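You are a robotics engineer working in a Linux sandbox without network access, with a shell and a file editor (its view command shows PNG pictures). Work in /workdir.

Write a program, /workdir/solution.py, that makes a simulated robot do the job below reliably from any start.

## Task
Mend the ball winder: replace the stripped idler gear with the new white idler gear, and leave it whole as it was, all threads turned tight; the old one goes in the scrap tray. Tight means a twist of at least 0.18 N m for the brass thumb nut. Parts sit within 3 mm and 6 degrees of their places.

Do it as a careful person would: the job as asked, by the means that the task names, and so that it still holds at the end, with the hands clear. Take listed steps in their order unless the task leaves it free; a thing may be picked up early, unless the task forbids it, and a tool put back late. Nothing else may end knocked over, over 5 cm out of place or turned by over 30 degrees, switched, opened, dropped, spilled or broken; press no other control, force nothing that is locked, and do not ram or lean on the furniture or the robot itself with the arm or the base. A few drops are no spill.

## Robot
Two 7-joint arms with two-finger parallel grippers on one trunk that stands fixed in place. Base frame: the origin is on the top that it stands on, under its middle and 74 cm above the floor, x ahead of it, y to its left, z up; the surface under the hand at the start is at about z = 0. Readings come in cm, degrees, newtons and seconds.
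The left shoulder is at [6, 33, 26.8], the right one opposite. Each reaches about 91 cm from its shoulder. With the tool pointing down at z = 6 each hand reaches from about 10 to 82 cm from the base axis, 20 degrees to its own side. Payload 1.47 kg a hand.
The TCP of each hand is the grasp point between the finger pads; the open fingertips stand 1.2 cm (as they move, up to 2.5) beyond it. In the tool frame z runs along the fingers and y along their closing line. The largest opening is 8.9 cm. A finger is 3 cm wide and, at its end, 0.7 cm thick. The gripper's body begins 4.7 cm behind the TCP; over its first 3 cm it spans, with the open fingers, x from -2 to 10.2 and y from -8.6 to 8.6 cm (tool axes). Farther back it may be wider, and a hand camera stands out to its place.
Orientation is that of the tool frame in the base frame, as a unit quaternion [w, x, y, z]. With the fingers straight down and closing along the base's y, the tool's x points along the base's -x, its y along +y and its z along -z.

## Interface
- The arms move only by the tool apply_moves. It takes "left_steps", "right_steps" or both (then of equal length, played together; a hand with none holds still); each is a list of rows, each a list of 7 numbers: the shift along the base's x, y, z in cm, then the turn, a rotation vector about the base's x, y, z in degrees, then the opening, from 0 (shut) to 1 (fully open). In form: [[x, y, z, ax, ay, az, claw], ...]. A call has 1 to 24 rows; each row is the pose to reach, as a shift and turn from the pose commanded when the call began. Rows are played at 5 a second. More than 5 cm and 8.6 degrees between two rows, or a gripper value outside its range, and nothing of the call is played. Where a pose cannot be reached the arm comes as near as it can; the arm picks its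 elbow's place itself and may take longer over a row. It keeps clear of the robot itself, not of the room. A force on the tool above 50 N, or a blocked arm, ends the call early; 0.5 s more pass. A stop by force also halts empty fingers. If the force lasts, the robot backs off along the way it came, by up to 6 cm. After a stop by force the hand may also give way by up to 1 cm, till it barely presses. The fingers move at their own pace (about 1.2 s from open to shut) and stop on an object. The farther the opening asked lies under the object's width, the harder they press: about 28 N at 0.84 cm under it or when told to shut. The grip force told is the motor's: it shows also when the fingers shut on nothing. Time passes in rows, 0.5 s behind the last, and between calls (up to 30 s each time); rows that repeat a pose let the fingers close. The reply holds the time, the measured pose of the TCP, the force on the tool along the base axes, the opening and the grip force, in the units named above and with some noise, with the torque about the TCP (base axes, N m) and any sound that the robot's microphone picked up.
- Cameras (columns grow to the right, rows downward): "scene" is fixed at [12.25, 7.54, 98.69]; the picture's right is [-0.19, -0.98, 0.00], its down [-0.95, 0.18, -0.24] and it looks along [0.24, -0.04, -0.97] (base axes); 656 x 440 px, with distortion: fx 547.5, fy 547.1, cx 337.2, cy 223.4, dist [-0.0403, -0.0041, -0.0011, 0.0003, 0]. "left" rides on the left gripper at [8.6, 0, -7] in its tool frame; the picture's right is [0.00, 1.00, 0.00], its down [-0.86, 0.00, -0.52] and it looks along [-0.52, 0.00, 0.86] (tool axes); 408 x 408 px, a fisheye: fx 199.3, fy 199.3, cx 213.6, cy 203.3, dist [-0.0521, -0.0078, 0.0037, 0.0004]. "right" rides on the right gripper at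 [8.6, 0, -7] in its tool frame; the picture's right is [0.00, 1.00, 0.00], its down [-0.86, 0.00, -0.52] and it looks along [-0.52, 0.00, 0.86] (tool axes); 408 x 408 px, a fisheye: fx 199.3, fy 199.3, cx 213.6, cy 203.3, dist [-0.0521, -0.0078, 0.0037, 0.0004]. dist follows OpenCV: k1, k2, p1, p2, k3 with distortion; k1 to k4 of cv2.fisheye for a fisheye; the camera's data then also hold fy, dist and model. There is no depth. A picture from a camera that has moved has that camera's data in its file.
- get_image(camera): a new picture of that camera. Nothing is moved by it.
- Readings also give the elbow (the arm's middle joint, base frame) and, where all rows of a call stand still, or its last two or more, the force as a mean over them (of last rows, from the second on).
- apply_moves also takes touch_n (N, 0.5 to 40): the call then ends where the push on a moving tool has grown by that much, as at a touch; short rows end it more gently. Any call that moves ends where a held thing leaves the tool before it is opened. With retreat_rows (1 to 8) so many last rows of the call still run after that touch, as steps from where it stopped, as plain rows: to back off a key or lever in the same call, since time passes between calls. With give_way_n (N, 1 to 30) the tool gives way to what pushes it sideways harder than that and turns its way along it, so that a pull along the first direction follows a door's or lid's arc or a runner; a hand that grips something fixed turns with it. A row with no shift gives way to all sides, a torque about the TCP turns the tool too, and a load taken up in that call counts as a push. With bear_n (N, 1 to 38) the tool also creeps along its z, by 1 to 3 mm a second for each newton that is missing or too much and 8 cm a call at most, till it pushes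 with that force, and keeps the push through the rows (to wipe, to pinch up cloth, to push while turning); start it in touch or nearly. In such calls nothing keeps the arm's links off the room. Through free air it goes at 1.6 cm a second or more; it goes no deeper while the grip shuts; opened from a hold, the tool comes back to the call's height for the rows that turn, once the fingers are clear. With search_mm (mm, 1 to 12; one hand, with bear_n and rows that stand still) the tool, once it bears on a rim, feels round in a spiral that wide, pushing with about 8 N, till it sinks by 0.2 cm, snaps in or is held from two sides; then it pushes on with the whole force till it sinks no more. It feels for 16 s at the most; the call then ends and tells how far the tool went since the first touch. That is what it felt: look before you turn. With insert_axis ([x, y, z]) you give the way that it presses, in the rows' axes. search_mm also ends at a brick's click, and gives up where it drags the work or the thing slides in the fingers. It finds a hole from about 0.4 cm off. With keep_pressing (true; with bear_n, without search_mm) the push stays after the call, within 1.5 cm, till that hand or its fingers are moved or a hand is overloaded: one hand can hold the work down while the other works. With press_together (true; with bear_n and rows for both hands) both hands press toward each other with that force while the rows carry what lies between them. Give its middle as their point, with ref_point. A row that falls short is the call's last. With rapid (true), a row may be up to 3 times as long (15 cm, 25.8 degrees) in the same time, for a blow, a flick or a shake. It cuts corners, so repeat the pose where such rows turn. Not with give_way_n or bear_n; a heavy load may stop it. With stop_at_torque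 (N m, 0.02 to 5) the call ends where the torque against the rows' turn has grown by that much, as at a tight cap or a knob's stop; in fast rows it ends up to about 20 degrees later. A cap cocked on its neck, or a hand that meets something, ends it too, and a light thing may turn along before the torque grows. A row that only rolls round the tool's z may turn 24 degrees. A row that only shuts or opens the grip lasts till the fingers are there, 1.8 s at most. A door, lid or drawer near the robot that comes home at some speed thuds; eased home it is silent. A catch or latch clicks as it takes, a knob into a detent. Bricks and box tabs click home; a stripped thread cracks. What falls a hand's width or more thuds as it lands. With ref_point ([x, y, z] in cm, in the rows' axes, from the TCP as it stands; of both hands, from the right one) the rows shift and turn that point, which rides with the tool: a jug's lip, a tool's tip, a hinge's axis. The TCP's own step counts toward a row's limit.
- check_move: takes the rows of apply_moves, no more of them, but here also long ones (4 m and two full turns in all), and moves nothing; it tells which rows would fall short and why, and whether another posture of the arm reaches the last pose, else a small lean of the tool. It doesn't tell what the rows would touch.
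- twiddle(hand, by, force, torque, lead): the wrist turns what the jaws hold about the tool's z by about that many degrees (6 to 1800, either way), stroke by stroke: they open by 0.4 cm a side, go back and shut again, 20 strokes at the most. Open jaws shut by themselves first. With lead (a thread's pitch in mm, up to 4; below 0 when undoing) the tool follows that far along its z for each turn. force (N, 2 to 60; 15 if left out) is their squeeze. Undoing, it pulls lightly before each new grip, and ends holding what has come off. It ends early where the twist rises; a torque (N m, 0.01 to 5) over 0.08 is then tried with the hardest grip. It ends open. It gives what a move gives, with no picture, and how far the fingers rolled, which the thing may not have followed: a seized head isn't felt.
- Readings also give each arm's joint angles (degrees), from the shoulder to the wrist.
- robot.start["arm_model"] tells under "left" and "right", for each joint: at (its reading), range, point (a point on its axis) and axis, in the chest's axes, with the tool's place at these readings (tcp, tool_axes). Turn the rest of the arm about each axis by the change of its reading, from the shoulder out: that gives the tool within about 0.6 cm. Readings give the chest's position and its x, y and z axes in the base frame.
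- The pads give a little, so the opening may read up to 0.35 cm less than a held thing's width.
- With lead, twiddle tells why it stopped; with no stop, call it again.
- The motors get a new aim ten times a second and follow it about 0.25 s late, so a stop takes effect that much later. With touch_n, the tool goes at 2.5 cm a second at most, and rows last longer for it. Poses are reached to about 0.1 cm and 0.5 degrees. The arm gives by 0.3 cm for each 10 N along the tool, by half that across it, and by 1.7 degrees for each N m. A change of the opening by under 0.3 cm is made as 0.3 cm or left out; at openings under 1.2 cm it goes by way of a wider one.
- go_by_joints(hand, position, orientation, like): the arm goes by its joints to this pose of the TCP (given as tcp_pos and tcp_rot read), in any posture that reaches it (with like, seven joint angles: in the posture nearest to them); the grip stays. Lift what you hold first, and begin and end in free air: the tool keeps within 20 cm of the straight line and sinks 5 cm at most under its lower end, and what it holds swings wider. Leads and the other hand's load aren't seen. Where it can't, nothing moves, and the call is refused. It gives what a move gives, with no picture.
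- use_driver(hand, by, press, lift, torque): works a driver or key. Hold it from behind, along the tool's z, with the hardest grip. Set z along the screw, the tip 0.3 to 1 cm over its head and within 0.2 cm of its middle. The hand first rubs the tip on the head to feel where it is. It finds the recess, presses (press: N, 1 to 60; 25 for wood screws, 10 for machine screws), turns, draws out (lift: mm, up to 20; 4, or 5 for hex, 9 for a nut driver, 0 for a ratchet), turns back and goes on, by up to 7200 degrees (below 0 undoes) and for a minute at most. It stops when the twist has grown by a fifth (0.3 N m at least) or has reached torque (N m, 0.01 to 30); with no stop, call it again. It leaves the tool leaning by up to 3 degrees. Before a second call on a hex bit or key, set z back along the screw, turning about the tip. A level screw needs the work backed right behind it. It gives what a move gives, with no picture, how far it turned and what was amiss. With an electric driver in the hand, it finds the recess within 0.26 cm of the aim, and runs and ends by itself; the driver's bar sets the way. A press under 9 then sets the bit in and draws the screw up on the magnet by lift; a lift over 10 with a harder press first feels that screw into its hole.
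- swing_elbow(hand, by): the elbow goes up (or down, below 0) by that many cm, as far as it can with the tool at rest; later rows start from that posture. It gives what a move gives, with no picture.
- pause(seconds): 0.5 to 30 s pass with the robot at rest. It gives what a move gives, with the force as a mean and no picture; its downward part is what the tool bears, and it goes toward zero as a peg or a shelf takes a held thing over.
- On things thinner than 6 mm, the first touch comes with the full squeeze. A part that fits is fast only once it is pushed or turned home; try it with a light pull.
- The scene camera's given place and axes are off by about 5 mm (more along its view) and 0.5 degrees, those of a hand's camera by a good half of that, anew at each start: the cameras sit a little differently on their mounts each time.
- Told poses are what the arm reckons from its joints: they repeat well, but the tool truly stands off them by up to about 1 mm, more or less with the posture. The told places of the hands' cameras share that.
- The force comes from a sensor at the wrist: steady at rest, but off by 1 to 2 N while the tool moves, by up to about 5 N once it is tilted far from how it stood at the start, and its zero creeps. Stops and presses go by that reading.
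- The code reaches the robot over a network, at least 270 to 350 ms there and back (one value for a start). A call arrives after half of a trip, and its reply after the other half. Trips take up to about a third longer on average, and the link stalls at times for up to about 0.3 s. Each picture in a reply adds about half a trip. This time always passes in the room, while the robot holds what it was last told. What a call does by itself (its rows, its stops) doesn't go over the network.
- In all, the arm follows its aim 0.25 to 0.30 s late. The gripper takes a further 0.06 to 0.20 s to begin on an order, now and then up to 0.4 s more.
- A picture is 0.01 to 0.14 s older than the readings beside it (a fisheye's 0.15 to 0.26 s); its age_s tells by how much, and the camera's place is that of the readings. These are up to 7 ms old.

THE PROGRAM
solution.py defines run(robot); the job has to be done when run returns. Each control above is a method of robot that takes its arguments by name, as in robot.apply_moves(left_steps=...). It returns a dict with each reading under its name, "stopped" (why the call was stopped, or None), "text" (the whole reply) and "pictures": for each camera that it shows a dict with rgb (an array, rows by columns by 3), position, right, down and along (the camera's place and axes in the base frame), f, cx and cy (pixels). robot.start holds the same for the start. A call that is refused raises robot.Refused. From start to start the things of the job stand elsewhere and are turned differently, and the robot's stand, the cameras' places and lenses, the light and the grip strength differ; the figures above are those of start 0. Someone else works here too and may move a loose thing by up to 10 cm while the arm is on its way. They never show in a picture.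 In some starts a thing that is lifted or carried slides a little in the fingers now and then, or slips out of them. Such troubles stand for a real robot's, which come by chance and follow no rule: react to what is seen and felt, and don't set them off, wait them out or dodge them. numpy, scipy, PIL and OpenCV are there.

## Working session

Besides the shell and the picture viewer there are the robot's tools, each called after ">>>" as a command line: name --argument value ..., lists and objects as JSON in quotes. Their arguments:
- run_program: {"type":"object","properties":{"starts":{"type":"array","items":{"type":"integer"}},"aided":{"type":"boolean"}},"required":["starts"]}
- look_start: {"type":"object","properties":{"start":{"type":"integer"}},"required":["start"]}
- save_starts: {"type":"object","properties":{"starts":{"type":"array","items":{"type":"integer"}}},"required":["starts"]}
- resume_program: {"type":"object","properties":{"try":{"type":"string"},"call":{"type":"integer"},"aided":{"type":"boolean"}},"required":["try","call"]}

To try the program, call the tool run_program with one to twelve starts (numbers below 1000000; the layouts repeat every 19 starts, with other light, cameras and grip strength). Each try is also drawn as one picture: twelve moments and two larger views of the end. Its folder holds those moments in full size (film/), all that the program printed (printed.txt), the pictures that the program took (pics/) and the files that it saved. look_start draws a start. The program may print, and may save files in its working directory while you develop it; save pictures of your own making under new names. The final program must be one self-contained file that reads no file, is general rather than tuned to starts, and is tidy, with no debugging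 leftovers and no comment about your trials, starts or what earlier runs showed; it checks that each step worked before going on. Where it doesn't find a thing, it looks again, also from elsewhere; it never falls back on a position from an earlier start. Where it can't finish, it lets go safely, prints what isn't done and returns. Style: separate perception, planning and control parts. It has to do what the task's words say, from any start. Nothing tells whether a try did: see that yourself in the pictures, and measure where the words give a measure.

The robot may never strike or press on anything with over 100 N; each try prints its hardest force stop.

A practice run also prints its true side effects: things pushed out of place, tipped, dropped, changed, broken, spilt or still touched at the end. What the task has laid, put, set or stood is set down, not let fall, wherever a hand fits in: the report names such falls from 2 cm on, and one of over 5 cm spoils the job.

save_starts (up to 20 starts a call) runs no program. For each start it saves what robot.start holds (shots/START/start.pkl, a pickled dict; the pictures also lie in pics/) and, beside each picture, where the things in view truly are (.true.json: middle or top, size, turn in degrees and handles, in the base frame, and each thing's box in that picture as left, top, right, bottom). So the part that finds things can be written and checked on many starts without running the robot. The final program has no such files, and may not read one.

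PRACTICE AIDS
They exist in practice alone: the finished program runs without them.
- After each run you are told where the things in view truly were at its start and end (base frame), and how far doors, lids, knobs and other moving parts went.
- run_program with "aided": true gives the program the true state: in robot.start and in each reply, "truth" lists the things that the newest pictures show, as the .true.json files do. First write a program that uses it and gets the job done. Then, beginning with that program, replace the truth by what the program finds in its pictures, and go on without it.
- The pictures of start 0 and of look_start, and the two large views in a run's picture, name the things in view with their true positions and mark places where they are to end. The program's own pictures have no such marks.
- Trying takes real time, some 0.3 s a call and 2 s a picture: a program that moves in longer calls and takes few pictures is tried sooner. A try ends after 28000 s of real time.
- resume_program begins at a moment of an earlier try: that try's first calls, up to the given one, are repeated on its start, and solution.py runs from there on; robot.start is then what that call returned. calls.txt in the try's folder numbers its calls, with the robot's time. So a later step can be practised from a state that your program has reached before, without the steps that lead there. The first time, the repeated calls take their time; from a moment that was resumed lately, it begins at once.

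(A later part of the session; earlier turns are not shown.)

```bash
cd /workdir && ls && ls runs | tail -20 && wc -l src/* && cat dev/build.sh && cat dev/e_slip.py
```

```text
__pycache__
dev
pics
runs
shots
solution.py
src
start0
tmp
015_start26
015_start27
016_start0
016_start1
016_start12
016_start2
016_start3
016_start4
016_start5
016_start9
017_start0
018_start0
019_start0
019_start18
019_start23
019_start9
020_start1
020_start10
020_start2
020_start5
  131 src/00_head.py
  134 src/10_shapes.py
  118 src/15_parts.py
  119 src/20_view.py
  110 src/25_fit.py
   82 src/30_find.py
  103 src/32_fallen.py
  223 src/35_scene.py
  146 src/50_plan.py
  198 src/55_planner.py
  112 src/60_arm.py
  285 src/65_hand.py
  145 src/68_fitter.py
  188 src/70_job.py
 2094 total
#!/bin/bash
cd /workdir
if [ "$1" = final ]; then cat src/*.py > solution.py; else cat src/*.py dev/wrap.py "$@" > solution.py; fi
python3 -m py_compile solution.py && wc -l solution.py

# deliberate drops, to practise the recovery
def slip_steps(self):
    scene = self.scene
    rng = np.random.default_rng(int(abs(self.robot.start['right_tcp_pos'][0]) * 1000 + abs(self.robot.start['left_tcp_pos'][1]) * 10) + SEED)
    done = set()
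    def drop(part, k):
        if (part.name, k) not in done:
            hand = self.hand_for(scene.base.pose.p); arm = hand.arm
            self.take(part, hand); done.add((part.name, k))
            seat = scene.seat_of(part)
            if not scene.on_pins(part): far = part.pose.p
            else: far = (next(hand.planner.parkings(part, hand.grip, hand.grasp, part.pose.p, hand.planner)) @ hand.grip).p
            spot = seat.p + rng.uniform(0.25, 0.9) * (far - seat.p)
            tilt = rng.uniform(0, 6) if (part is scene.cover or rng.random() < 0.3) else rng.uniform(15, 40)
            R = downward(hand.planner.bearing(spot) + rng.uniform(-90, 90) if not part.period else arm.pose.facing, tilt)
            hand.travel(Pose(at_height(spot, seat.p[2] + part.entry + part.hold + rng.uniform(0, 1)), R))
            log('  DROP', part.name, part.pose.p, tilt)
            arm.set_opening(FULL_OPENING); hand.held = None; part.lost = True; part.pose = part.pose.level_with(BOARD_TOP)
        self.take_off(part)
    steps = _steps(self)[:4]
    for part, n in zip((scene.cone, scene.crank, *scene.nuts, scene.cover, scene.old_gear, scene.new_gear), COUNTS):
        steps += [(f'drop {part.name} {k}', drop, part, k) for k in range(n)] if n else [('off', self.take_off, part)]
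    return steps
_steps = Repair.steps; Repair.steps = slip_steps
def slip_run(self):
    for step in self.steps():
        if not self.attempt(*step): print('FAILED', step[0]); log('!! FAILED', step[0])
Repair.run = slip_run
SEED = 0; COUNTS = (1, 1, 2, 2, 1, 1, 1)
```

```bash
cd /workdir && cat src/00_head.py src/60_arm.py src/65_hand.py
```

```text
"""Mend the ball winder: strip it, swap the idler gear, and build it up again.

Lengths are in cm, angles in degrees, forces in N; places are in the base frame.
"""
import functools
import itertools
import math
from dataclasses import dataclass

import cv2
import numpy as np
from scipy.ndimage import gaussian_filter, map_coordinates, maximum_filter
from scipy.optimize import least_squares
from scipy.spatial.transform import Rotation


# ----------------------------------------------------------------------------
# Geometry
# ----------------------------------------------------------------------------

UP = np.array([0.0, 0.0, 1.0])


def rotation(vector):
    return Rotation.from_rotvec(np.asarray(vector, float), degrees=True).as_matrix()


def rotation_vector(matrix):
    return Rotation.from_matrix(matrix).as_rotvec(degrees=True)


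def about_z(angle):
    return rotation([0, 0, angle])


def wrap(angle, period=360.0):
    return (angle + period / 2) % period - period / 2


def heading(vector):
    return math.degrees(math.atan2(vector[1], vector[0]))


def norm(vector):
    return float(np.linalg.norm(vector))


def unit(vectors):
    return vectors / np.maximum(np.linalg.norm(vectors, axis=-1, keepdims=True), 1e-9)


def at_height(point, z):
    return np.array([point[0], point[1], z], float)


def shortest_turn(a, b):
    """The smallest rotation that takes the direction a to the direction b."""
    axis = np.cross(a, b)
    angle = math.degrees(math.atan2(norm(axis), float(np.dot(a, b))))
    return rotation(unit(axis) * angle)


def span(limit, step):
    count = round(limit / step)
    return np.arange(-count, count + 1) * step


def outwards(limit, step):
    """The values of a span, the smallest first."""
    return sorted(span(limit, step), key=abs)


def nearest_first(origin, length, width, step, point):
    """The spots of a grid round an origin, by their distance from a point."""
    x, y = np.meshgrid(span(length, step), span(width, step))
    spots = origin(np.c_[x.ravel(), y.ravel(), np.zeros(x.size)])
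    return spots[np.argsort(np.linalg.norm((spots - point)[:, :2], axis=1), kind="stable")]


def downward(facing, lean=0.0):
    """The tool pointing down with its camera side towards a heading; lean swings the fingertips that way."""
    return about_z(facing) @ np.diag([1.0, -1.0, -1.0]) @ rotation([0, lean, 0])


class Pose:
    """A rigid placement: position p and rotation matrix R."""

    def __init__(self, p=(0, 0, 0), R=None):
        self.p = np.array(p, float)
        self.R = np.eye(3) if R is None else np.array(R, float)

    def __matmul__(self, other):
        return Pose(self.p + self.R @ other.p, self.R @ other.R)

    def __call__(self, points):
        return np.asarray(points, float) @ self.R.T + self.p

    def inverse(self):
        return Pose(-self.R.T @ self.p, self.R.T)

    def shifted(self, shift):
        return Pose(self.p + shift, self.R)

    def raised(self, height):
        return self.shifted(height * UP)

    def level_with(self, z):
        return Pose(at_height(self.p, z), self.R)

    def nudged(self, step):
        """Shifted by step[:3] and turned about its own origin by step[3:]."""
        return Pose(self.p + step[:3], rotation(step[3:]) @ self.R)

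    def upright(self, turn=0.0):
        """Stood level at the same place, and turned about the vertical."""
        return Pose(self.p, about_z(turn) @ shortest_turn(self.R[:, 2], UP) @ self.R)

    @property
    def yaw(self):
        return heading(self.R[:, 0])

    @property
    def tilt(self):
        return math.degrees(math.acos(np.clip(self.R[2, 2], -1, 1)))

    @property
    def facing(self):
        """Of a tool: the heading of its camera side."""
        return heading(self.R[:, 1]) + 90


# ----------------------------------------------------------------------------
# Control: one arm
# ----------------------------------------------------------------------------

ROWS_PER_CALL = 20
TURN_PER_ROW = 8.0
ROLL_PER_ROW = 23.9


class Setback(Exception):
    """A step did not work and may be tried again."""


def step_between(start, end):
    return np.r_[end.p - start.p, rotation_vector(end.R @ start.R.T)]


class Arm:
    """Moves of one arm, by poses in the base frame."""

    def __init__(self, robot, side):
        self.robot, self.side = robot, side
        self.reply = robot.start
        self.claw = min(1.0, self.opening / FULL_OPENING)
        model = robot.start["arm_model"][side]
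        self.shoulder = np.array(model["point"][0], float) + robot.start["chest position"]
        self.wrist_sense = -np.sign(np.dot(model["axis"][6], model["tool_axes"][2]))

    def reading(self, name):
        return np.array(self.reply[f"{self.side}_{name}"], float)

    @property
    def pose(self):
        return Pose(self.reading("tcp_pos"), Rotation.from_quat(np.roll(self.reading("tcp_rot"), -1)).as_matrix())

    @property
    def opening(self):
        return float(self.reading("opening"))

    @property
    def wrist(self):
        """The last joint's angle, counted as the tool turns about the vertical."""
        return self.wrist_sense * self.reading("joint angles")[6]

    def heard(self, sound):
        return any(line.startswith("heard") and sound in line for line in self.reply["text"].splitlines())

    def view(self, mount, picture=None):
        picture = picture or self.robot.get_image(camera=self.side)["pictures"][self.side]
        return View(picture, Body(hand_solids(round(self.opening, 1)), self.pose), mount)

    def rows(self, steps):
        return {f"{self.side}_steps": [[*map(float, step), self.claw] for step in steps]}

    def can_reach(self, target):
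        """Whether the arm gets to the target by way of a pose above it."""
        steps = [step_between(self.pose, pose) for pose in (target.raised(9), target)]
        return "short" not in self.robot.check_move(**self.rows(steps))["text"]

    def play(self, steps, **options):
        """Plays rows of a shift and a turn. Tells whether they ran to their end."""
        self.reply = self.robot.apply_moves(**self.rows(steps), **options)
        if "out of reach" in self.reply["text"]:
            raise Setback("the hand cannot reach its aim")
        return not self.reply["stopped"]

    def turn_to(self, target):
        """The turn about the vertical that brings the tool to the target and keeps the wrist in range."""
        swing = wrap(heading(target.p - self.shoulder) - heading(self.pose.p - self.shoulder))
        turn = wrap(target.facing - self.pose.facing)
        return min((turn - 360, turn, turn + 360), key=lambda way: abs(self.wrist + way - swing))

    def move(self, target, pace=4.0, turn=None, **options):
        """Goes straight to the target at pace cm a row. Tells whether it got there."""
        start = self.pose
        turn = wrap(target.facing - start.facing) if turn is None else turn
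        count = max(1, math.ceil(max(norm(target.p - start.p) / pace, swept_angle(start, target, turn) / TURN_PER_ROW)))
        poses = [between(start, target, turn, i / count) for i in range(count + 1)]
        for first in range(0, count, ROWS_PER_CALL):
            origin, *rest = poses[first:first + 1 + ROWS_PER_CALL]
            if not self.play([step_between(origin, pose) for pose in rest], **options):
                return False
        return True

    def screw(self, angle, rise=0.0, **options):
        """Turns the tool about its own axis, counter-clockwise from above, while it rises."""
        count = max(1, math.ceil(abs(angle) / ROLL_PER_ROW))
        axis = -self.pose.R[:, 2]
        return self.play([np.r_[axis * rise, axis * angle] * (i + 1) / count for i in range(count)], **options)

    def stay(self, rows, **options):
        return self.play([np.zeros(6)] * rows, **options)

    def aim_opening(self, opening):
        """The fingers go there with the next move."""
        self.claw = min(1.0, opening / FULL_OPENING)

    def set_opening(self, opening):
        self.aim_opening(opening)
        self.stay(2)

    def twiddle(self, **options):
        self.reply = self.robot.twiddle(hand=self.side, **options)
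        self.aim_opening(self.opening)

    def right_elbow(self):
        """Brings an elbow that has strayed to one side back over the arm, where the wrist has most room."""
        across = unit(np.cross(UP, self.pose.p - self.shoulder))
        if self.pose.tilt > 170 and abs(across @ (self.reading("elbow") - self.shoulder)) > 17:
            self.reply = self.robot.swing_elbow(hand=self.side, by=25)


# ----------------------------------------------------------------------------
# Control: a hand that looks, takes and puts down
# ----------------------------------------------------------------------------

LOOK_HEIGHT = 12.0
SURVEY_HEIGHT = 18.5


class Hand:
    """One arm with its camera, and what it holds."""

    def __init__(self, arm, scene):
        self.arm, self.scene = arm, scene
        self.planner = Planner(scene, arm.shoulder)
        self.mount, self.oriented = None, False
        self.held = self.grasp = self.grip = None
        self.misses = []

    # Moving

    def check_hold(self):
        part = self.held
        if part:
            part.pose = self.arm.pose @ self.grip
            if self.arm.opening < 0.8:
                self.held, part.lost, part.pose = None, True, part.pose.level_with(BOARD_TOP)
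                raise Setback(f"the {part.name} slipped out of the fingers")

    def move(self, target, **options):
        arrived = self.arm.move(target, **options)
        if not arrived and self.held:
            self.arm.stay(4)
        self.check_hold()
        if not arrived and "touch_n" not in options:
            self.oriented = False
            raise Setback("the hand was stopped on its way")
        return arrived

    def feel_to(self, target, pace=0.3, force=3.0):
        """Moves gently till the target or a touch. Tells whether it got there."""
        return self.move(target, pace=pace, touch_n=force)

    def bear(self, force, rows, **options):
        self.arm.stay(rows, bear_n=force, **options)
        self.check_hold()

    def rise(self, height):
        if self.arm.pose.p[2] < height - 0.2:
            self.move(self.arm.pose.level_with(height), pace=1.5)

    def travel(self, target):
        """Goes to the target, or as far down towards it as is safe unseen, over all that is in the way."""
        arm = self.arm
        turn = arm.turn_to(target)
        opening = max(arm.opening, arm.claw * FULL_OPENING)
        height = self.planner.travel_height(arm.pose, target, turn, opening, self.held, self.grip)
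        self.rise(height)
        arm.right_elbow()
        self.move(target.level_with(max(height, target.p[2])), pace=3.0, turn=turn)
        arm.right_elbow()
        height = max(self.planner.travel_height(target, target, 0, opening, self.held, self.grip), target.p[2])
        if arm.pose.p[2] > height + 0.3:
            self.move(target.level_with(height), pace=1.5)

    def loosen(self):
        """Opens fingers that are shut on nothing, or on something that stays where it is."""
        if not self.held and not self.arm.claw:
            self.arm.set_opening(self.arm.opening + 1.6)

    def rest(self):
        target = self.planner.resting()
        if not alike(self.arm.pose, target):
            self.rise(SURVEY_HEIGHT)
            self.travel(target)

    # Looking

    def look(self):
        self.check_hold()
        view = self.arm.view(self.mount or Pose())
        self.scene.judge_light(view)
        return view

    def look_at(self, point, facing, height=SURVEY_HEIGHT):
        if not self.held:
            self.arm.aim_opening(FULL_OPENING)
        self.travel(self.planner.lookout(point, facing, height))
        return self.look()

    def look_round(self, point, height, ahead=None, aside=120):
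        """Views of a point from three sides."""
        ahead = self.planner.bearing(point) if ahead is None else ahead
        first = math.copysign(aside, self.arm.wrist)
        return [self.look_at(point, ahead + turn, height) for turn in (first, 0, -first)]

    def survey(self):
        """Measures the winder from three sides, and with it the place of the camera."""
        scene, base = self.scene, self.scene.base.pose
        self.rise(SURVEY_HEIGHT)
        ahead = min((base.yaw - 90, base.yaw + 90), key=lambda way: abs(wrap(way - self.planner.bearing(base.p))))
        views = self.look_round(base.p, SURVEY_HEIGHT, ahead, 90)
        if not scene.survey(views):
            scene.find_winder(views)
            raise Setback("the winder does not look as it should")
        self.mount, self.oriented = self.mount or views[0].mount, True
        for view in views:
            scene.track_all(view, self.held)
        return views

    def follow_winder(self, view, *without):
        if not self.scene.follow_winder(view, *without):
            self.oriented = False
            raise Setback("the winder is not where it stood")

    def follow(self, thing, view):
        """Measures a thing anew; one that is not to be seen near its place counts as lost."""
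        if thing in self.scene.winder():
            self.follow_winder(view)
        elif not self.scene.track(thing, view):
            thing.lost = True
            raise Setback(f"the {thing.name} is not where it stood")

    def doubt(self, part):
        """Has a part looked for from all sides before it is tried again."""
        if part.seated:
            self.oriented = False
        else:
            part.lost = True

    def find_standing(self, thing, spot):
        """Looks from two sides for a thing that stands on the board near a spot."""
        return any(self.scene.search(thing, self.look_at(spot, self.planner.bearing(spot) + turn), spot, 22)
                   for turn in (70, -70))

    def find_fallen(self, part, spot):
        """Looks for a part that may lie any way up near a spot."""
        self.rise(SURVEY_HEIGHT)
        wide_views = self.look_round(spot, SURVEY_HEIGHT)
        size = np.ptp(part.shape.corners(), axis=0)[1:].max()
        for patch in self.scene.patches(part, wide_views, spot)[:3]:
            near_views = self.look_round(patch, max(LOOK_HEIGHT - 1, patch[2] + size / 2 + 5))
            if self.scene.locate(part, patch, wide_views, near_views):
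                for view in wide_views:
                    self.scene.track_all(view, part)
                return True
        return False

    # Taking

    def reach_from_above(self, part, grasp):
        """Brings the open fingers round a standing part, measuring it on the way."""
        arm, planner = self.arm, self.planner
        for _ in range(4):
            hover = grasp.tool
            arm.aim_opening(grasp.gap)
            self.travel(hover.level_with(max(LOOK_HEIGHT, hover.p[2] + 4)))
            view = self.look()
            self.follow(part, view)
            self.scene.track_all(view, part)
            grasp = planner.grasp(part)
            if not grasp:
                raise Setback(f"there is no room for the fingers at the {part.name}")
            if not alike(grasp.tool, hover):
                continue
            arm.aim_opening(grasp.gap)
            self.move(grasp.tool.level_with(arm.pose.p[2]))
            seen = part.pose
            if self.feel_to(grasp.tool, pace=0.5, force=4.0) and self.sees_between_fingers(part):
                self.move(Pose(part.pose.p + part.hold * UP, about_z(part.pose.yaw - seen.yaw) @ grasp.tool.R))
                return grasp
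            self.rise(grasp.tool.p[2] + 5)
        self.doubt(part)
        raise Setback(f"the fingers do not get round the {part.name}")

    def sees_between_fingers(self, part):
        return self.scene.follow_winder(self.look()) if part.seated else self.scene.confirm(part, self.look())

    def reach_aslant(self, part):
        """Brings the open fingers round a part that lies over or stands in a tight place."""
        self.straighten(part.pose.p)
        untried = (grasp for grasp in self.planner.slanted_grasps(part)
                   if not any(alike(grasp.tool, miss, 3.0, 12) for miss in self.misses))
        grasp = next((grasp for grasp in itertools.islice(untried, 60) if self.arm.can_reach(grasp.tool)), None)
        if not grasp:
            self.misses, part.lost = [], True
            raise Setback(f"the fingers cannot get at the {part.name}")
        self.misses.append(grasp.tool)
        self.arm.aim_opening(grasp.gap)
        self.travel(grasp.tool.raised(2.0))
        if not self.feel_to(grasp.tool, force=4.0):
            self.rise(grasp.tool.p[2] + 5)
            part.lost = True
            raise Setback(f"the fingers do not get round the {part.name}")
        return grasp

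    def straighten(self, point):
        """Stands the tool upright over a point, with the wrist in the middle of its range."""
        self.travel(self.planner.lookout(point, self.planner.bearing(point), LOOK_HEIGHT))

    def close_on(self, part, grasp):
        self.arm.set_opening(0)
        excess = self.arm.opening - grasp.width
        if excess > 0.45 or excess < (-0.45 if grasp.plain else -0.45 * grasp.width):
            self.arm.set_opening(grasp.gap)
            self.doubt(part)
            raise Setback(f"the fingers missed the {part.name}")

    def take_hold(self, part, grasp):
        self.held, self.grasp, self.grip = part, grasp, self.planner.grip_on(part, self.arm.pose)
        part.seated = False
        self.check_hold()

    def lift_out(self):
        """Draws the held part straight up, till it is clear of its pins or of what it lay on."""
        part, scene, start = self.held, self.scene, self.arm.pose
        on_pins = scene.on_pins(part)
        height = scene.seat_of(part).p[2] + part.entry - part.pose.p[2] if on_pins else 1.0
        if not self.feel_to(start.raised(height), force=14):
            self.move(start, pace=0.5)
            part.seated, part.lost = on_pins, not on_pins
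            scene.put_winder(scene.base.pose)
            self.release()
            raise Setback(f"the {part.name} does not come off")

    # Putting down

    def check_grip(self, view):
        self.held.pose = self.scene.pose_in_hand(self.held, view)
        self.grip = self.arm.pose.inverse() @ self.held.pose

    def release(self):
        self.held = None
        self.arm.set_opening(self.grasp.width + (1.6 if self.grasp.plain else 1.2))
        self.move(self.arm.pose.raised(4.0), pace=1.0)

    def set_down(self, plan, holder=None):
        """Sets the held part down where plan() puts the tool, after a look at the place."""
        part, tool = self.held, plan()
        for _ in range(5):
            if not tool:
                break
            hover = tool
            self.travel(hover.raised(3.0))
            view = self.look()
            self.check_grip(view)
            if holder:
                self.follow(holder, view)
            self.scene.track_all(view, part, holder)
            tool = plan()
            if tool and alike(tool, hover):
                return self.lower(tool)
        raise Setback(f"there is no room for the {part.name}")

    def lower(self, tool):
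        part = self.held
        self.move(tool.level_with(self.arm.pose.p[2]))
        self.feel_to(tool.raised(0.6), pace=0.5)
        if self.feel_to(tool.raised(-1.2), pace=0.2) or self.arm.pose.p[2] > tool.p[2] + 1.5:
            self.rise(tool.p[2] + 3)
            self.oriented = False
            raise Setback(f"the {part.name} did not meet its place")
        part.pose = tool @ self.grip
        self.release()

    def park(self, taker=None):
        """Leaves the held part on a free spot of the board. Tells whether it was seen standing there."""
        part, planner, taker = self.held, self.planner, (taker or self).planner
        if not self.grasp.plain:
            self.straighten(part.pose.p)

        def plan():
            tools = planner.parkings(part, self.grip, self.grasp, part.pose.p, taker)
            return next((tool for tool in itertools.islice(tools, 40)
                         if self.grasp.plain or self.arm.can_reach(tool)), None)

        self.set_down(plan)
        part.lost, self.misses = True, []
        if self.grasp.plain:
            part.pose = part.pose.upright().level_with(BOARD_TOP)
            part.lost = not self.scene.confirm(part, self.look())
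        if part.lost:
            self.find_fallen(part, part.pose.p)
        return not part.lost and part.pose.tilt < 1
```

```bash
cd /workdir && cat src/50_plan.py src/55_planner.py
```

```text
# ----------------------------------------------------------------------------
# Planning: the hand and the room it needs
# ----------------------------------------------------------------------------

GRIPPER_BODY = Block(-2, 10.2, -8.6, 8.6, -9, -4.7)
WRIST = Round(-30, -9, 5.5)
LEANS = np.arange(-40, 71, 5)
LONGEST_DROP = 0.7


@dataclass
class Grasp:
    """Where the tool closes, on what width and from what opening. A plain one serves for fitting the part."""
    tool: Pose
    width: float
    gap: float
    plain: bool = True


@functools.cache
def hand_cloud(opening, spacing=0.9):
    """Points all through the hand, in the tool frame."""
    fingers = [fill(solid, spacing) for solid in hand_solids(opening)[1:]]
    return np.concatenate([*fingers, fill(GRIPPER_BODY, 0.9), fill(WRIST, 2.0)])


@functools.cache
def hand_corners(opening):
    return Body((*hand_solids(opening)[1:], GRIPPER_BODY, WRIST), Pose()).corners()


class Terrain:
    """The height of the given points over each spot of the table, widened by a margin."""
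    CELL = 0.25
    CORNER = np.array([-20.0, -110.0])
    SHAPE = (480, 880)

    def __init__(self, clouds, margin):
        heights = np.full(self.SHAPE, -99.0, np.float32)
        for cloud in clouds:
            np.maximum.at(heights, self.cells(cloud), cloud[:, 2])
        size = 2 * round(margin / self.CELL) + 1
        self.heights = cv2.dilate(heights, cv2.getStructuringElement(cv2.MORPH_ELLIPSE, (size, size)))

    def cells(self, points):
        index = np.round((points[:, :2] - self.CORNER) / self.CELL).astype(int)
        return tuple(np.clip(index, 0, np.array(self.SHAPE) - 1).T)

    def bare(self, points):
        """Which of the points have nothing over or under them."""
        return self.heights[self.cells(points)] < -90

    def clearance(self, points):
        """How far the points stay above it."""
        return float(np.min(points[:, 2] - self.heights[self.cells(points)]))


def between(start, end, turn, share):
    """A pose on the straight way from start to end, on which the tool turns so far about the vertical."""
    rest = rotation_vector(about_z(-turn) @ end.R @ start.R.T)
    return Pose(start.p + share * (end.p - start.p), about_z(share * turn) @ rotation(share * rest) @ start.R)


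def swept_angle(start, end, turn):
    return math.hypot(turn, norm(rotation_vector(about_z(-turn) @ end.R @ start.R.T)))


def alike(a, b, distance=1.5, angle=20):
    """Whether two poses lie close together, seen from above."""
    return norm((a.p - b.p)[:2]) < distance and norm(rotation_vector(a.R @ b.R.T)) < angle


@dataclass
class Pinch:
    """A line along which the jaws can close, and the points at which each may meet the part."""
    line: np.ndarray
    contacts: np.ndarray
    cost: float = 0.0

    @property
    def middle(self):
        return self.contacts.mean(axis=(0, 1))

    @property
    def across(self):
        return np.diff(self.contacts.mean(axis=1), axis=0)[0]

    @property
    def width(self):
        return round(abs(float(self.across @ self.line)), 1)

    def bites(self, tool, shifts):
        """How far inside the edges of the pads the contacts lie, for each shift of the tool along its axes."""
        x, _, z = np.moveaxis(tool.inverse()(self.contacts) - shifts[:, None, None], -1, 0)
        return np.minimum(1.5 - np.abs(x), fingertip(self.width) - z).max(axis=2).min(axis=1)


def outer_pinch(points, line, cost):
    """The pinch on the outermost of the points, between which the part may yet turn."""
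    along = points @ line
    sides = along < along.min() + 0.05, along > along.max() - 0.05
    return Pinch(line, np.array([[points[side].mean(axis=0)] for side in sides]), cost)


def pinches(part):
    """The ways in which the jaws can close on a part as it lies."""
    pose = part.pose
    band = np.linspace(*part.band, 5)[:, None] * pose.R[:, 2]

    def square(middle, line):
        return Pinch(line, np.array([middle + band + side * part.width / 2 * line for side in (-1, 1)]))

    if part.solids is COVER:
        sections = [pose([(x, y, z) for y in (-2.7, 2.7) for z in (0, 1.55)]) for x in span(6, 2)]
        return [*(square(pose([x, 0, 0]), pose.R[:, 1]) for x in span(6, 2)),
                *(outer_pinch(section, pose.R @ rotation([roll, 0, 0])[:, 1], 20)
                  for section in sections for roll in (-24, -16, -8, 8, 16, 24))]
    level = [about_z(turn)[:, 0] for turn in range(0, 180, 15)]
    if 15 < pose.tilt < 165:
        lines = [rotation(pose.R[:, 2] * turn) @ unit(np.cross(UP, pose.R[:, 2])) for turn in span(20, 20)]
    else:
        lines = [pose.R @ line for line in level]
    found = [square(pose.p, line) for line in lines]
    if part.solids is CRANK:
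        ends = pose([[(1.58, 0, z) for z in (1.6, 1.9, 2.2)], [(-4.37, y, 2.07) for y in (-0.3, 0, 0.3)]])
        found += [Pinch(pose.R @ about_z(turn)[:, 0], ends, 10) for turn in span(10, 10)]
    outer = [outer_pinch(part.body.corners(), line, 200) for line in level]
    return found + [pinch for pinch in outer if pinch.width > 0.85 * norm(pinch.across)]


def stances(part, grip, width, shifts):
    """The leans of the tool with which it may bring a held part down to a floor.

    Gives the leans, and their costs and the tool's heights for each shift of the tool against the part.
    A part that cannot be stood up is best laid on its side, from where the next grip can stand it up.
    """
    axis = grip.R[:, 2]
    leans = np.r_[np.clip(math.degrees(math.atan2(axis[0], -axis[2])), LEANS[0], LEANS[-1]), LEANS]
    ups = np.c_[np.sin(np.radians(leans)), np.zeros(len(leans)), -np.cos(np.radians(leans))]
    tilts = np.degrees(np.arccos(np.clip(ups @ axis, -1, 1)))
    depths = shifts @ ups.T - (np.r_[part.shape.at(grip).corners(), [grip.p]] @ ups.T).min(axis=0)
    drops = np.maximum(0.1 - (hand_corners(width) @ ups.T).min(axis=0) - depths, 0)
    costs = np.where(tilts < part.steady, tilts, 100 + np.abs(tilts - 90)) + 20 * drops + 0.2 * np.abs(leans)
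    return leans, np.where(drops < LONGEST_DROP, costs, np.inf), depths + drops


# ----------------------------------------------------------------------------
# Planning: grips, places and ways
# ----------------------------------------------------------------------------

WRIST_BEHIND, WRIST_ASIDE = 24.7, 7.6
ARM_SPAN = (14.5, 62.0)
WRIST_ROOM = 135.0
TRUNK_FRONT = 16.0
BACKDROP_HEIGHT = 28.0


class Planner:
    """Plans for the hand at one shoulder."""

    def __init__(self, scene, shoulder):
        self.scene = scene
        self.shoulder = shoulder

    # Reach and room

    def bearing(self, point):
        return heading(point - self.shoulder)

    def distance(self, point):
        return norm((point - self.shoulder)[:2])

    def reaches(self, tool, front=TRUNK_FRONT):
        axis = tool.R[:, 2]
        way = tool.p - WRIST_BEHIND * axis - self.shoulder
        along = way @ axis
        stretch = math.hypot(along, norm(way - along * axis) - WRIST_ASIDE)
        return (ARM_SPAN[0] < stretch < ARM_SPAN[1] and tool.p[0] > front
                and abs(wrap(tool.facing - self.bearing(tool.p))) < WRIST_ROOM)

    def covers(self, point):
        """Whether the hand can work from above at a point."""
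        return all(self.reaches(Pose(at_height(point, z), downward(self.bearing(point)))) for z in (3.5, 14))

    def backdrop(self):
        """A wall for the leaflet and whatever else stands behind the board."""
        board = self.scene.board.pose
        if board is None:
            return np.zeros((0, 3))
        far = np.sign(board.R[:, 1] @ board.p)
        x, y = np.meshgrid(span(45, 0.4), far * (BOARD[0].y1 + np.arange(1, 15, 0.4)))
        return board(np.c_[x.ravel(), y.ravel(), np.full(x.size, BACKDROP_HEIGHT)])

    def terrain(self, margin, *without, extra=()):
        bodies = [*(thing.bulk for thing in self.scene.things(*without)), *extra]
        return Terrain([*(body.cloud() for body in bodies), self.backdrop()], margin)

    def travel_height(self, start, end, turn, opening, held=None, grip=None):
        """The least height of the TCP at which hand and load pass over everything."""
        cloud = hand_cloud(round(opening, 1))
        if held:
            cloud = np.r_[cloud, held.shape.at(grip).cloud(0.8)]
        terrain = self.terrain(1.0, held)
        count = 2 + int(norm(end.p - start.p) + swept_angle(start, end, turn) / 5)
        clouds = [between(start, end, turn, share).level_with(0)(cloud) for share in np.linspace(0, 1, count)]
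        return 1.0 + max(max(-terrain.clearance(points), BOARD_TOP + 0.5 - points[:, 2].min()) for points in clouds)

    def lookout(self, point, facing, height):
        """The pose nearest to one over the point that the hand can take."""
        wall, cloud = Terrain([self.backdrop()], 1.5), hand_cloud(FULL_OPENING)
        for spot in nearest_first(Pose(point), 60, 60, 2, point):
            bearing = self.bearing(spot)
            aside = np.clip(wrap(facing - bearing), 10 - WRIST_ROOM, WRIST_ROOM - 10)
            tool = Pose(at_height(spot, height), downward(bearing + aside))
            if self.reaches(tool) and wall.clearance(tool(cloud)) > 0:
                return tool
        return Pose(at_height(self.shoulder + (30, 0, 0), height), downward(0))

    def resting(self):
        """A pose out of the other hand's way."""
        point = np.array([30.0, math.copysign(55, self.shoulder[1]), 33.0])
        return Pose(point, downward(self.bearing(point)))

    # Grips

    def side(self, part):
        """Which way round the plain grip takes a part, so that the wrist has room at its seat."""
        return 0 if abs(wrap(self.scene.seat_of(part).yaw - self.bearing(self.scene.base.pose.p))) < 100 else 180

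    def plain_tool(self, part, pose):
        return Pose(pose.p + part.hold * UP, downward(pose.yaw + self.side(part)))

    def grip_on(self, part, tool):
        """The pose of a held part in the tool frame; a round one counts as turned with the tool."""
        grip = tool.inverse() @ part.pose
        return grip if part.period else grip @ Pose(R=about_z(heading(grip.R[1]) + 90 + self.side(part)))

    def grasp(self, part):
        """The plain grip on a standing part, or None if it lies over or there is no room for the hand."""
        if part.seated:
            return Grasp(self.plain_tool(part, part.pose), part.width, part.gap)
        if part.pose.tilt > 8:
            return None
        along = self.scene.seat_of(part).yaw
        yaws = [part.pose.yaw] if part.period else [along + turn for turn in outwards(180, 15)]
        tools = [self.plain_tool(part, Pose(part.pose.p, about_z(yaw))) for yaw in yaws]
        for margin, gap in ((1.0, part.gap), (0.5, part.gap), (0.25, part.width + 1.0)):
            terrain = self.terrain(margin, part)
            for tool in filter(self.reaches, tools):
                if terrain.clearance(tool(hand_cloud(gap, 0.45))) > 0.1:
                    return Grasp(tool, part.width, gap)
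        return None

    def slanted_grasps(self, part):
        """Grips on a part as it lies, one for each attitude of the tool; those that stand it up best come first."""
        shifts = np.array([(x, 0, z) for x in span(1.8, 0.3) for z in np.arange(-0.3, 2.2, 0.15)])
        options = []
        for pinch, sense, lean in itertools.product(pinches(part), (1, -1), LEANS):
            line, width = sense * pinch.line, pinch.width
            down = unit(line * line[2] - UP)
            attitude = np.c_[np.cross(line, down), line, down] @ rotation([0, lean, 0])
            tool = Pose(pinch.middle - fingertip(width) * attitude[:, 2], attitude)
            if not self.reaches(tool, front=9):
                continue
            corners = tool(np.r_[hand_corners(width), hand_corners(width + 1.2)])
            room = np.min(corners[:, 2] - self.scene.floor(corners, -0.5)) + shifts @ attitude[2]
            bites = pinch.bites(tool, shifts)
            costs = stances(part, tool.inverse() @ part.pose, width, shifts)[1].min(axis=1)
            costs += pinch.cost + 0.3 * abs(lean) + 20 * abs(line[2]) - 40 * np.minimum(bites, 1.1)
            costs += 4 * np.linalg.norm(tool(shifts + fingertip(width) * UP) - part.pose([0, 0, part.waist]), axis=1)
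            usable = (room > 0.15) & (bites > 0.35) & np.isfinite(costs)
            options += [(cost, tool, shift, width) for cost, shift in zip(costs[usable], shifts[usable])]
        terrain, used = self.terrain(0.25, part), set()
        passed = np.concatenate([part.body.cloud(0.6) - depth * UP for depth in (0, 0.8, 1.6, 3, 5)])
        for _, unshifted, shift, width in sorted(options, key=lambda option: option[0]):
            tool, gap = unshifted @ Pose(shift), width + 1.2
            if (unshifted not in used and terrain.clearance(tool(hand_cloud(gap, 0.45))) > 0.15
                    and not Body(hand_solids(gap), tool).holds(passed, 0.15).any()):
                used.add(unshifted)
                yield Grasp(tool, width, gap, plain=False)

    def obstacle(self, part):
        """A loose part that is in the way of this one or of the hand at its seat."""
        seat = self.scene.seat_of(part)
        cloud = np.r_[self.plain_tool(part, seat)(hand_cloud(part.gap)), part.shape.at(seat).cloud(0.8)]
        others = self.scene.loose_parts(part)
        return next((other for other in others if Terrain([other.body.cloud()], 0.5).clearance(cloud) < 0.2), None)

    # Places

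    def scrapping(self, part, grip):
        """The tool's pose that stands the held part on the floor of the tray, or None."""
        floor = Pose(self.scene.tray.pose.p + TRAY_FLOOR * UP, self.scene.seat_of(part).R)
        terrain, cloud = self.terrain(0.5, part, self.scene.tray), hand_cloud(part.gap)
        tools = (floor.upright(turn) @ grip.inverse() for turn in outwards(180, 30))
        return next((tool for tool in tools if self.reaches(tool) and terrain.clearance(tool(cloud)) > 0.2), None)

    def parkings(self, part, grip, grasp, near, taker):
        """Poses of the tool that leave the held part where the taker can get it again; the best first."""
        cover, base = self.scene.cover, self.scene.base.pose
        if cover.seated:
            plain = self.grasp(cover)
            cover_grip = self.grip_on(cover, plain.tool)
            for tool in itertools.islice(self.free_places(cover, cover_grip, plain, base.p, self, held=part), 1):
                yield from self.free_places(part, grip, grasp, near, taker, kept=[(cover, tool @ cover_grip)])
        yield from self.free_places(part, grip, grasp, near, taker)

    def free_places(self, part, grip, grasp, near, taker, held=None, kept=()):
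        """The nearest free spot of the board for each attitude of the tool; kept are places saved for others."""
        scene = self.scene
        extra = [other.shape.at(pose) for other, pose in kept]
        tight, wide = (self.terrain(margin, part, held, extra=extra) for margin in (1.0, 2.5))
        visits = [*kept, *((other, other.pose) for other in scene.loose_parts(part, held)),
                  *((other, scene.seat_of(other)) for other in (scene.cover, scene.new_gear)),
                  (scene.old_gear, scene.tray.pose)]
        hands = [self.plain_tool(other, pose if other.period else Pose(pose.p, scene.base.pose.R))
                 (hand_cloud(other.gap)) for other, pose in visits]
        ceiling = Terrain([cloud * (1, 1, -1) for cloud in hands], 1.5)
        own, hand = part.shape.cloud(0.8), hand_cloud(grasp.gap)

        def suits(tool):
            pose = tool @ grip
            cloud = pose(own)
            if not (self.reaches(tool) and scene.on_board(cloud, 1.5).all() and wide.bare(cloud).all()):
                return False
            if pose.tilt < part.steady:
                later = [taker.plain_tool(part, pose.upright())]
            else:
                later = [Pose(tool.p, downward(tool.facing, lean)) for lean in (-35, 60)]
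            return (ceiling.clearance(cloud * (1, 1, -1)) > 0.5 and all(map(taker.reaches, later))
                    and all(tight.clearance(visit(hand)) > 0.5 for visit in (tool, *later)))

        spots = nearest_first(scene.base.pose, 32, 20, 1, near)
        spots = spots[scene.on_board(spots, 2.5) & wide.bare(spots)]
        along = self.plain_tool(part, scene.seat_of(part)).facing
        leans, (costs,), (heights,) = stances(part, grip, grasp.width, np.zeros((1, 3)))
        for _, lean, height in sorted(option for option in zip(costs, leans, heights) if option[0] < np.inf):
            for turn in (0, 90, -90, 45, -45, 180):
                attitude = downward((along if grasp.plain else self.bearing(near)) + turn, lean)
                offset = at_height(attitude @ grip.p, -BOARD_TOP - height)
                tools = (Pose(at_height(spot, 0) - offset, attitude) for spot in spots)
                yield from itertools.islice(filter(suits, tools), 1)
```

```bash
cd /workdir && cat src/68_fitter.py src/70_job.py
```

```text
# ----------------------------------------------------------------------------
# Control: working on the winder
# ----------------------------------------------------------------------------

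STROKE = 11 * ROLL_PER_ROW
THREAD_PITCH = 0.1
LEAD_PER_STROKE = THREAD_PITCH * STROKE / 360
TIGHT_TORQUE = 0.27


class Fitter(Hand):
    """A hand that takes the winder's parts off and puts them on."""

    def pick(self, part):
        """Takes a part, from its seat or from wherever it is."""
        grasp = self.planner.grasp(part)
        grasp = self.reach_from_above(part, grasp) if grasp else self.reach_aslant(part)
        if part.seated and part.solids is NUT:
            self.unscrew(part, grasp)
        else:
            self.close_on(part, grasp)
            if grasp.plain and not part.seated:
                self.scene.confirm(part, self.look())
        self.take_hold(part, grasp)
        self.lift_out()

    def fit(self):
        """Puts the held part on its seat, makes it fast, and looks whether it is home."""
        part = self.held
        self.thread_on()
        if part.solids is NUT:
            self.screw_home()
        else:
            if part.perch:
                self.snap_home()
            self.bear(1, 4)
            self.leave_seated()
            self.release()
        self.inspect(part)

    def leave_seated(self):
        self.held.seated, self.held = True, None
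        self.scene.put_winder(self.scene.base.pose)

    def inspect(self, part):
        for turn in (0, -math.copysign(90, self.arm.wrist)):
            if turn:
                self.travel(self.planner.lookout(part.pose.p, self.arm.pose.facing + turn, self.arm.pose.p[2]))
            view = self.look()
            if self.scene.follow_winder(view, part) and self.scene.sits_home(part, view):
                return
        if part.solids is not NUT:
            part.seated, part.lost = False, True
        raise Setback(f"the {part.name} is not home")

    def seating(self):
        """The tool's pose that holds the part on its seat; for a nut, with the wrist wound up for a stroke."""
        arm, part = self.arm, self.held
        seat = self.scene.seat_of(part)
        if part.solids is NUT:
            swing = self.planner.bearing(seat.p) - self.planner.bearing(arm.pose.p)
            facing = arm.pose.facing + swing + STROKE / 2 - arm.wrist
            seat = seat.upright(facing - (seat @ self.grip.inverse()).facing)
        return seat @ self.grip.inverse()

    def rests_on_perch(self):
        part = self.held
        return part.pose.p[2] - self.scene.seat_of(part).p[2] < part.perch + 0.3

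    def thread_on(self):
        """Lowers the held part over its pins till it rests at its perch."""
        part = self.held
        for _ in range(3):
            self.travel(self.seating().raised(part.entry))
            for near in (False, True):
                if near:
                    self.feel_to(self.seating().raised(part.entry), pace=0.5)
                view = self.look()
                self.check_grip(view)
                self.follow_winder(view)
                self.move(self.seating().level_with(self.arm.pose.p[2]))
            self.feel_to(self.seating().raised(-0.6), pace=0.16)
            self.bear(5, 6 if self.rests_on_perch() else 16, give_way_n=1)
            if not self.rests_on_perch():
                self.bear(8, 4, search_mm=4)
            if self.rests_on_perch():
                return
            self.feel_to(self.seating().raised(part.entry), force=10)
        self.park()
        raise Setback(f"the {part.name} does not go onto its place")

    def snap_home(self):
        for force in (20, 26):
            self.bear(force, 10, give_way_n=2)
            if self.arm.heard("snap"):
                return
            self.bear(1, 8)
            if not self.feel_to(self.arm.pose.raised(0.6), pace=0.06):
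                return
        raise Setback(f"the {self.held.name} does not snap home")

    def wind_wrist(self, angle):
        self.arm.screw(angle - self.arm.wrist)

    def unscrew(self, nut, grasp):
        """Turns the nut between the open fingers off its stud, stroke by stroke, till a light pull lifts it."""
        arm = self.arm
        for stroke in range(13):
            self.wind_wrist(-STROKE / 2)
            height = nut.hold + min(stroke * LEAD_PER_STROKE, nut.perch)
            self.move(Pose(nut.pose.p + height * UP, downward(arm.pose.facing)))
            self.close_on(nut, grasp)
            if not arm.screw(STROKE, LEAD_PER_STROKE):
                raise Setback(f"the {nut.name} cannot be turned")
            top = arm.pose
            if stroke >= 6:
                if self.feel_to(top.raised(0.7), pace=0.1, force=4):
                    nut.pose = nut.pose.level_with(arm.pose.p[2] - nut.hold)
                    return
                self.move(top)
            arm.set_opening(nut.width + 1.1)
        raise Setback(f"the {nut.name} does not come off its stud")

    def screw_home(self):
        """Runs the nut that rests on its stud down, stroke by stroke, and tightens it."""
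        arm, nut = self.arm, self.held
        self.leave_seated()
        top = at_height(arm.pose.p, nut.pose.p[2] + nut.perch + nut.hold)
        for stroke in range(1, 8):
            self.close_on(nut, self.grasp)
            running = arm.screw(-STROKE, -LEAD_PER_STROKE, stop_at_torque=0.1)
            arm.set_opening(nut.width + 1.1)
            if not running and stroke < 5:
                raise Setback(f"the {nut.name} binds before it is down")
            self.wind_wrist(STROKE / 2)
            self.move(Pose(top - stroke * LEAD_PER_STROKE * UP, downward(arm.pose.facing)))
            if not running:
                break
        for _ in range(2):
            arm.twiddle(by=540, force=20, torque=TIGHT_TORQUE, lead=10 * THREAD_PITCH)
            if "rose to the torque" in arm.reply["text"]:
                return self.release()
        raise Setback(f"the {nut.name} does not get tight")


# ----------------------------------------------------------------------------
# Control: the job
# ----------------------------------------------------------------------------

ATTEMPTS = 8
CLEAR_HEIGHT = 28.0


class Repair:
    """The steps of the job in their order; each can be taken up again from whatever state a setback left."""

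    def __init__(self, robot):
        self.robot = robot
        self.scene = Scene()
        self.hands = [Fitter(Arm(robot, side), self.scene) for side in ("right", "left")]
        self.wide_views = [hand.arm.view(Pose(), robot.start["pictures"][hand.arm.side]) for hand in self.hands]

    def steps(self):
        scene = self.scene
        return [
            ("finding the winder", self.find_winder),
            ("measuring the winder", self.measure_winder),
            *((f"finding the {thing.name}", self.find, thing) for thing in (scene.new_gear, scene.tray)),
            *((f"taking off the {part.name}", self.take_off, part)
              for part in (scene.cone, scene.crank, *scene.nuts, scene.cover)),
            ("scrapping the stripped gear", self.scrap, scene.old_gear),
            *((f"fitting the {part.name}", self.fit, part)
              for part in (scene.new_gear, scene.cover, *scene.nuts, scene.crank, scene.cone)),
            ("checking the scrap tray", self.check_tray),
        ]

    def run(self):
        steps = self.steps()
        while steps and self.attempt(*steps[0]):
            steps.pop(0)
        for hand in self.hands:
            self.attempt("clearing the hands", self.clear, hand)
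        print("Not done: " + "; ".join(step[0] for step in steps) if steps else "The winder is mended.")

    def attempt(self, name, action, *things):
        for _ in range(ATTEMPTS):
            try:
                for hand in self.hands:
                    hand.loosen()
                action(*things)
                return True
            except (Setback, self.robot.Refused) as trouble:
                print(f"While {name}: {trouble}")
        return False

    # Sharing the work between the hands

    def hand_for(self, point):
        """The hand that is nearer to the winder, unless only the other one reaches the point."""
        hands = sorted(self.hands, key=lambda hand: hand.planner.distance(self.scene.base.pose.p))
        return next((hand for hand in hands if hand.planner.covers(point)), hands[0])

    def make_way(self, hand):
        """The other hand puts down what it holds and steps aside."""
        for other in self.hands:
            if other is not hand:
                if other.held:
                    other.park(hand)
                other.rest()

    def use(self, hand):
        self.make_way(hand)
        if not hand.oriented:
            hand.survey()
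        return hand

    def hand_at(self, thing):
        return self.use(self.hand_for(thing.pose.p))

    # Finding

    def find_winder(self):
        """Finds the winder in the first pictures, or else from other places high over the board."""
        places = [(hand, y) for hand in self.hands for y in (hand.arm.shoulder[1], hand.arm.shoulder[1] / 2)]
        while not self.scene.find_winder(self.wide_views):
            if not places:
                raise Setback("the winder is nowhere to be seen")
            hand, y = places.pop(0)
            hand.travel(Pose([36, y, 34], downward(math.copysign(90, y))))
            self.wide_views.append(hand.look())

    def measure_winder(self):
        scene, hand = self.scene, self.hand_for(self.scene.base.pose.p)
        self.make_way(hand)
        views = hand.survey()
        scene.measure_board(self.wide_views)
        for view in (*views, *self.wide_views):
            scene.judge_light(view)
        scene.measure_crank(views)

    def find(self, thing):
        """Finds a thing that stands on the board, and measures it from close by."""
        scene = self.scene
        if not thing.pose:
            any(scene.search(thing, view, scene.base.pose.p, 50, enough=0.5) for view in self.wide_views)
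        for spot in scene.search_spots(thing):
            if self.use(self.hand_for(spot)).find_standing(thing, spot):
                return
        raise Setback(f"the {thing.name} is nowhere to be seen")

    def recover(self, wanted):
        """Finds the parts that have slipped or been knocked over; only the wanted one has to turn up."""
        for part in sorted(self.scene.parts, key=lambda part: part is not wanted):
            if part.lost:
                spots = self.scene.search_spots(part)[:None if part is wanted else 1]
                found = any(self.use(self.hand_for(spot)).find_fallen(part, spot) for spot in spots)
                if part is wanted and not found:
                    raise Setback(f"the {part.name} is nowhere to be seen")
                part.lost = False

    # Taking apart and putting together

    def grab(self, part):
        """Gets the part into either hand, in any grip, and returns that hand."""
        for hand in self.hands:
            if hand.held is part:
                return self.use(hand)
            if hand.held:
                hand.park()
        self.recover(part)
        hand = self.hand_at(part)
        hand.pick(part)
        return hand

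    def take(self, part, taker):
        """Gets the part into that hand in the plain grip, standing it up or handing it over on the way."""
        for _ in range(ATTEMPTS):
            hand = self.grab(part)
            if hand is taker and hand.grasp.plain:
                return
            hand.park(taker)
        raise Setback(f"the {part.name} cannot be taken the right way up")

    def take_off(self, part):
        """Leaves the part standing on a free spot of the board."""
        if part.seated:
            self.make_room(part)
        if not any(self.grab(part).park(self.hand_for(self.scene.base.pose.p)) for _ in range(ATTEMPTS)):
            raise Setback(f"the {part.name} does not stay standing")

    def make_room(self, part):
        obstacle = self.hand_for(self.scene.base.pose.p).planner.obstacle(part)
        if obstacle:
            self.take_off(obstacle)

    def scrap(self, gear):
        """Stands the gear in the tray, unless it has been seen there."""
        scene = self.scene
        for _ in range(ATTEMPTS):
            if scene.tray.lost:
                self.find(scene.tray)
            if gear.lost:
                self.recover(gear)
            if scene.in_tray(gear) and not any(hand.held for hand in self.hands):
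                return
            if gear.seated:
                self.make_room(gear)
            hand = self.hand_for(scene.tray.pose.p)
            self.take(gear, hand)
            hand.set_down(lambda: hand.planner.scrapping(gear, hand.grip), holder=scene.tray)
            scene.measure_tray(hand.look())
        raise Setback(f"the {gear.name} does not stay in the tray")

    def check_tray(self):
        scene = self.scene
        hand = self.hand_at(scene.tray)
        scene.measure_tray(hand.look_at(scene.tray.pose.p, hand.arm.pose.facing, LOOK_HEIGHT))
        self.scrap(scene.old_gear)

    def fit(self, part):
        self.make_room(part)
        hand = self.hand_for(self.scene.base.pose.p)
        self.take(part, hand)
        hand.fit()

    def clear(self, hand):
        if hand.held:
            hand.park()
        hand.rise(CLEAR_HEIGHT)


def run(robot):
    Repair(robot).run()
```

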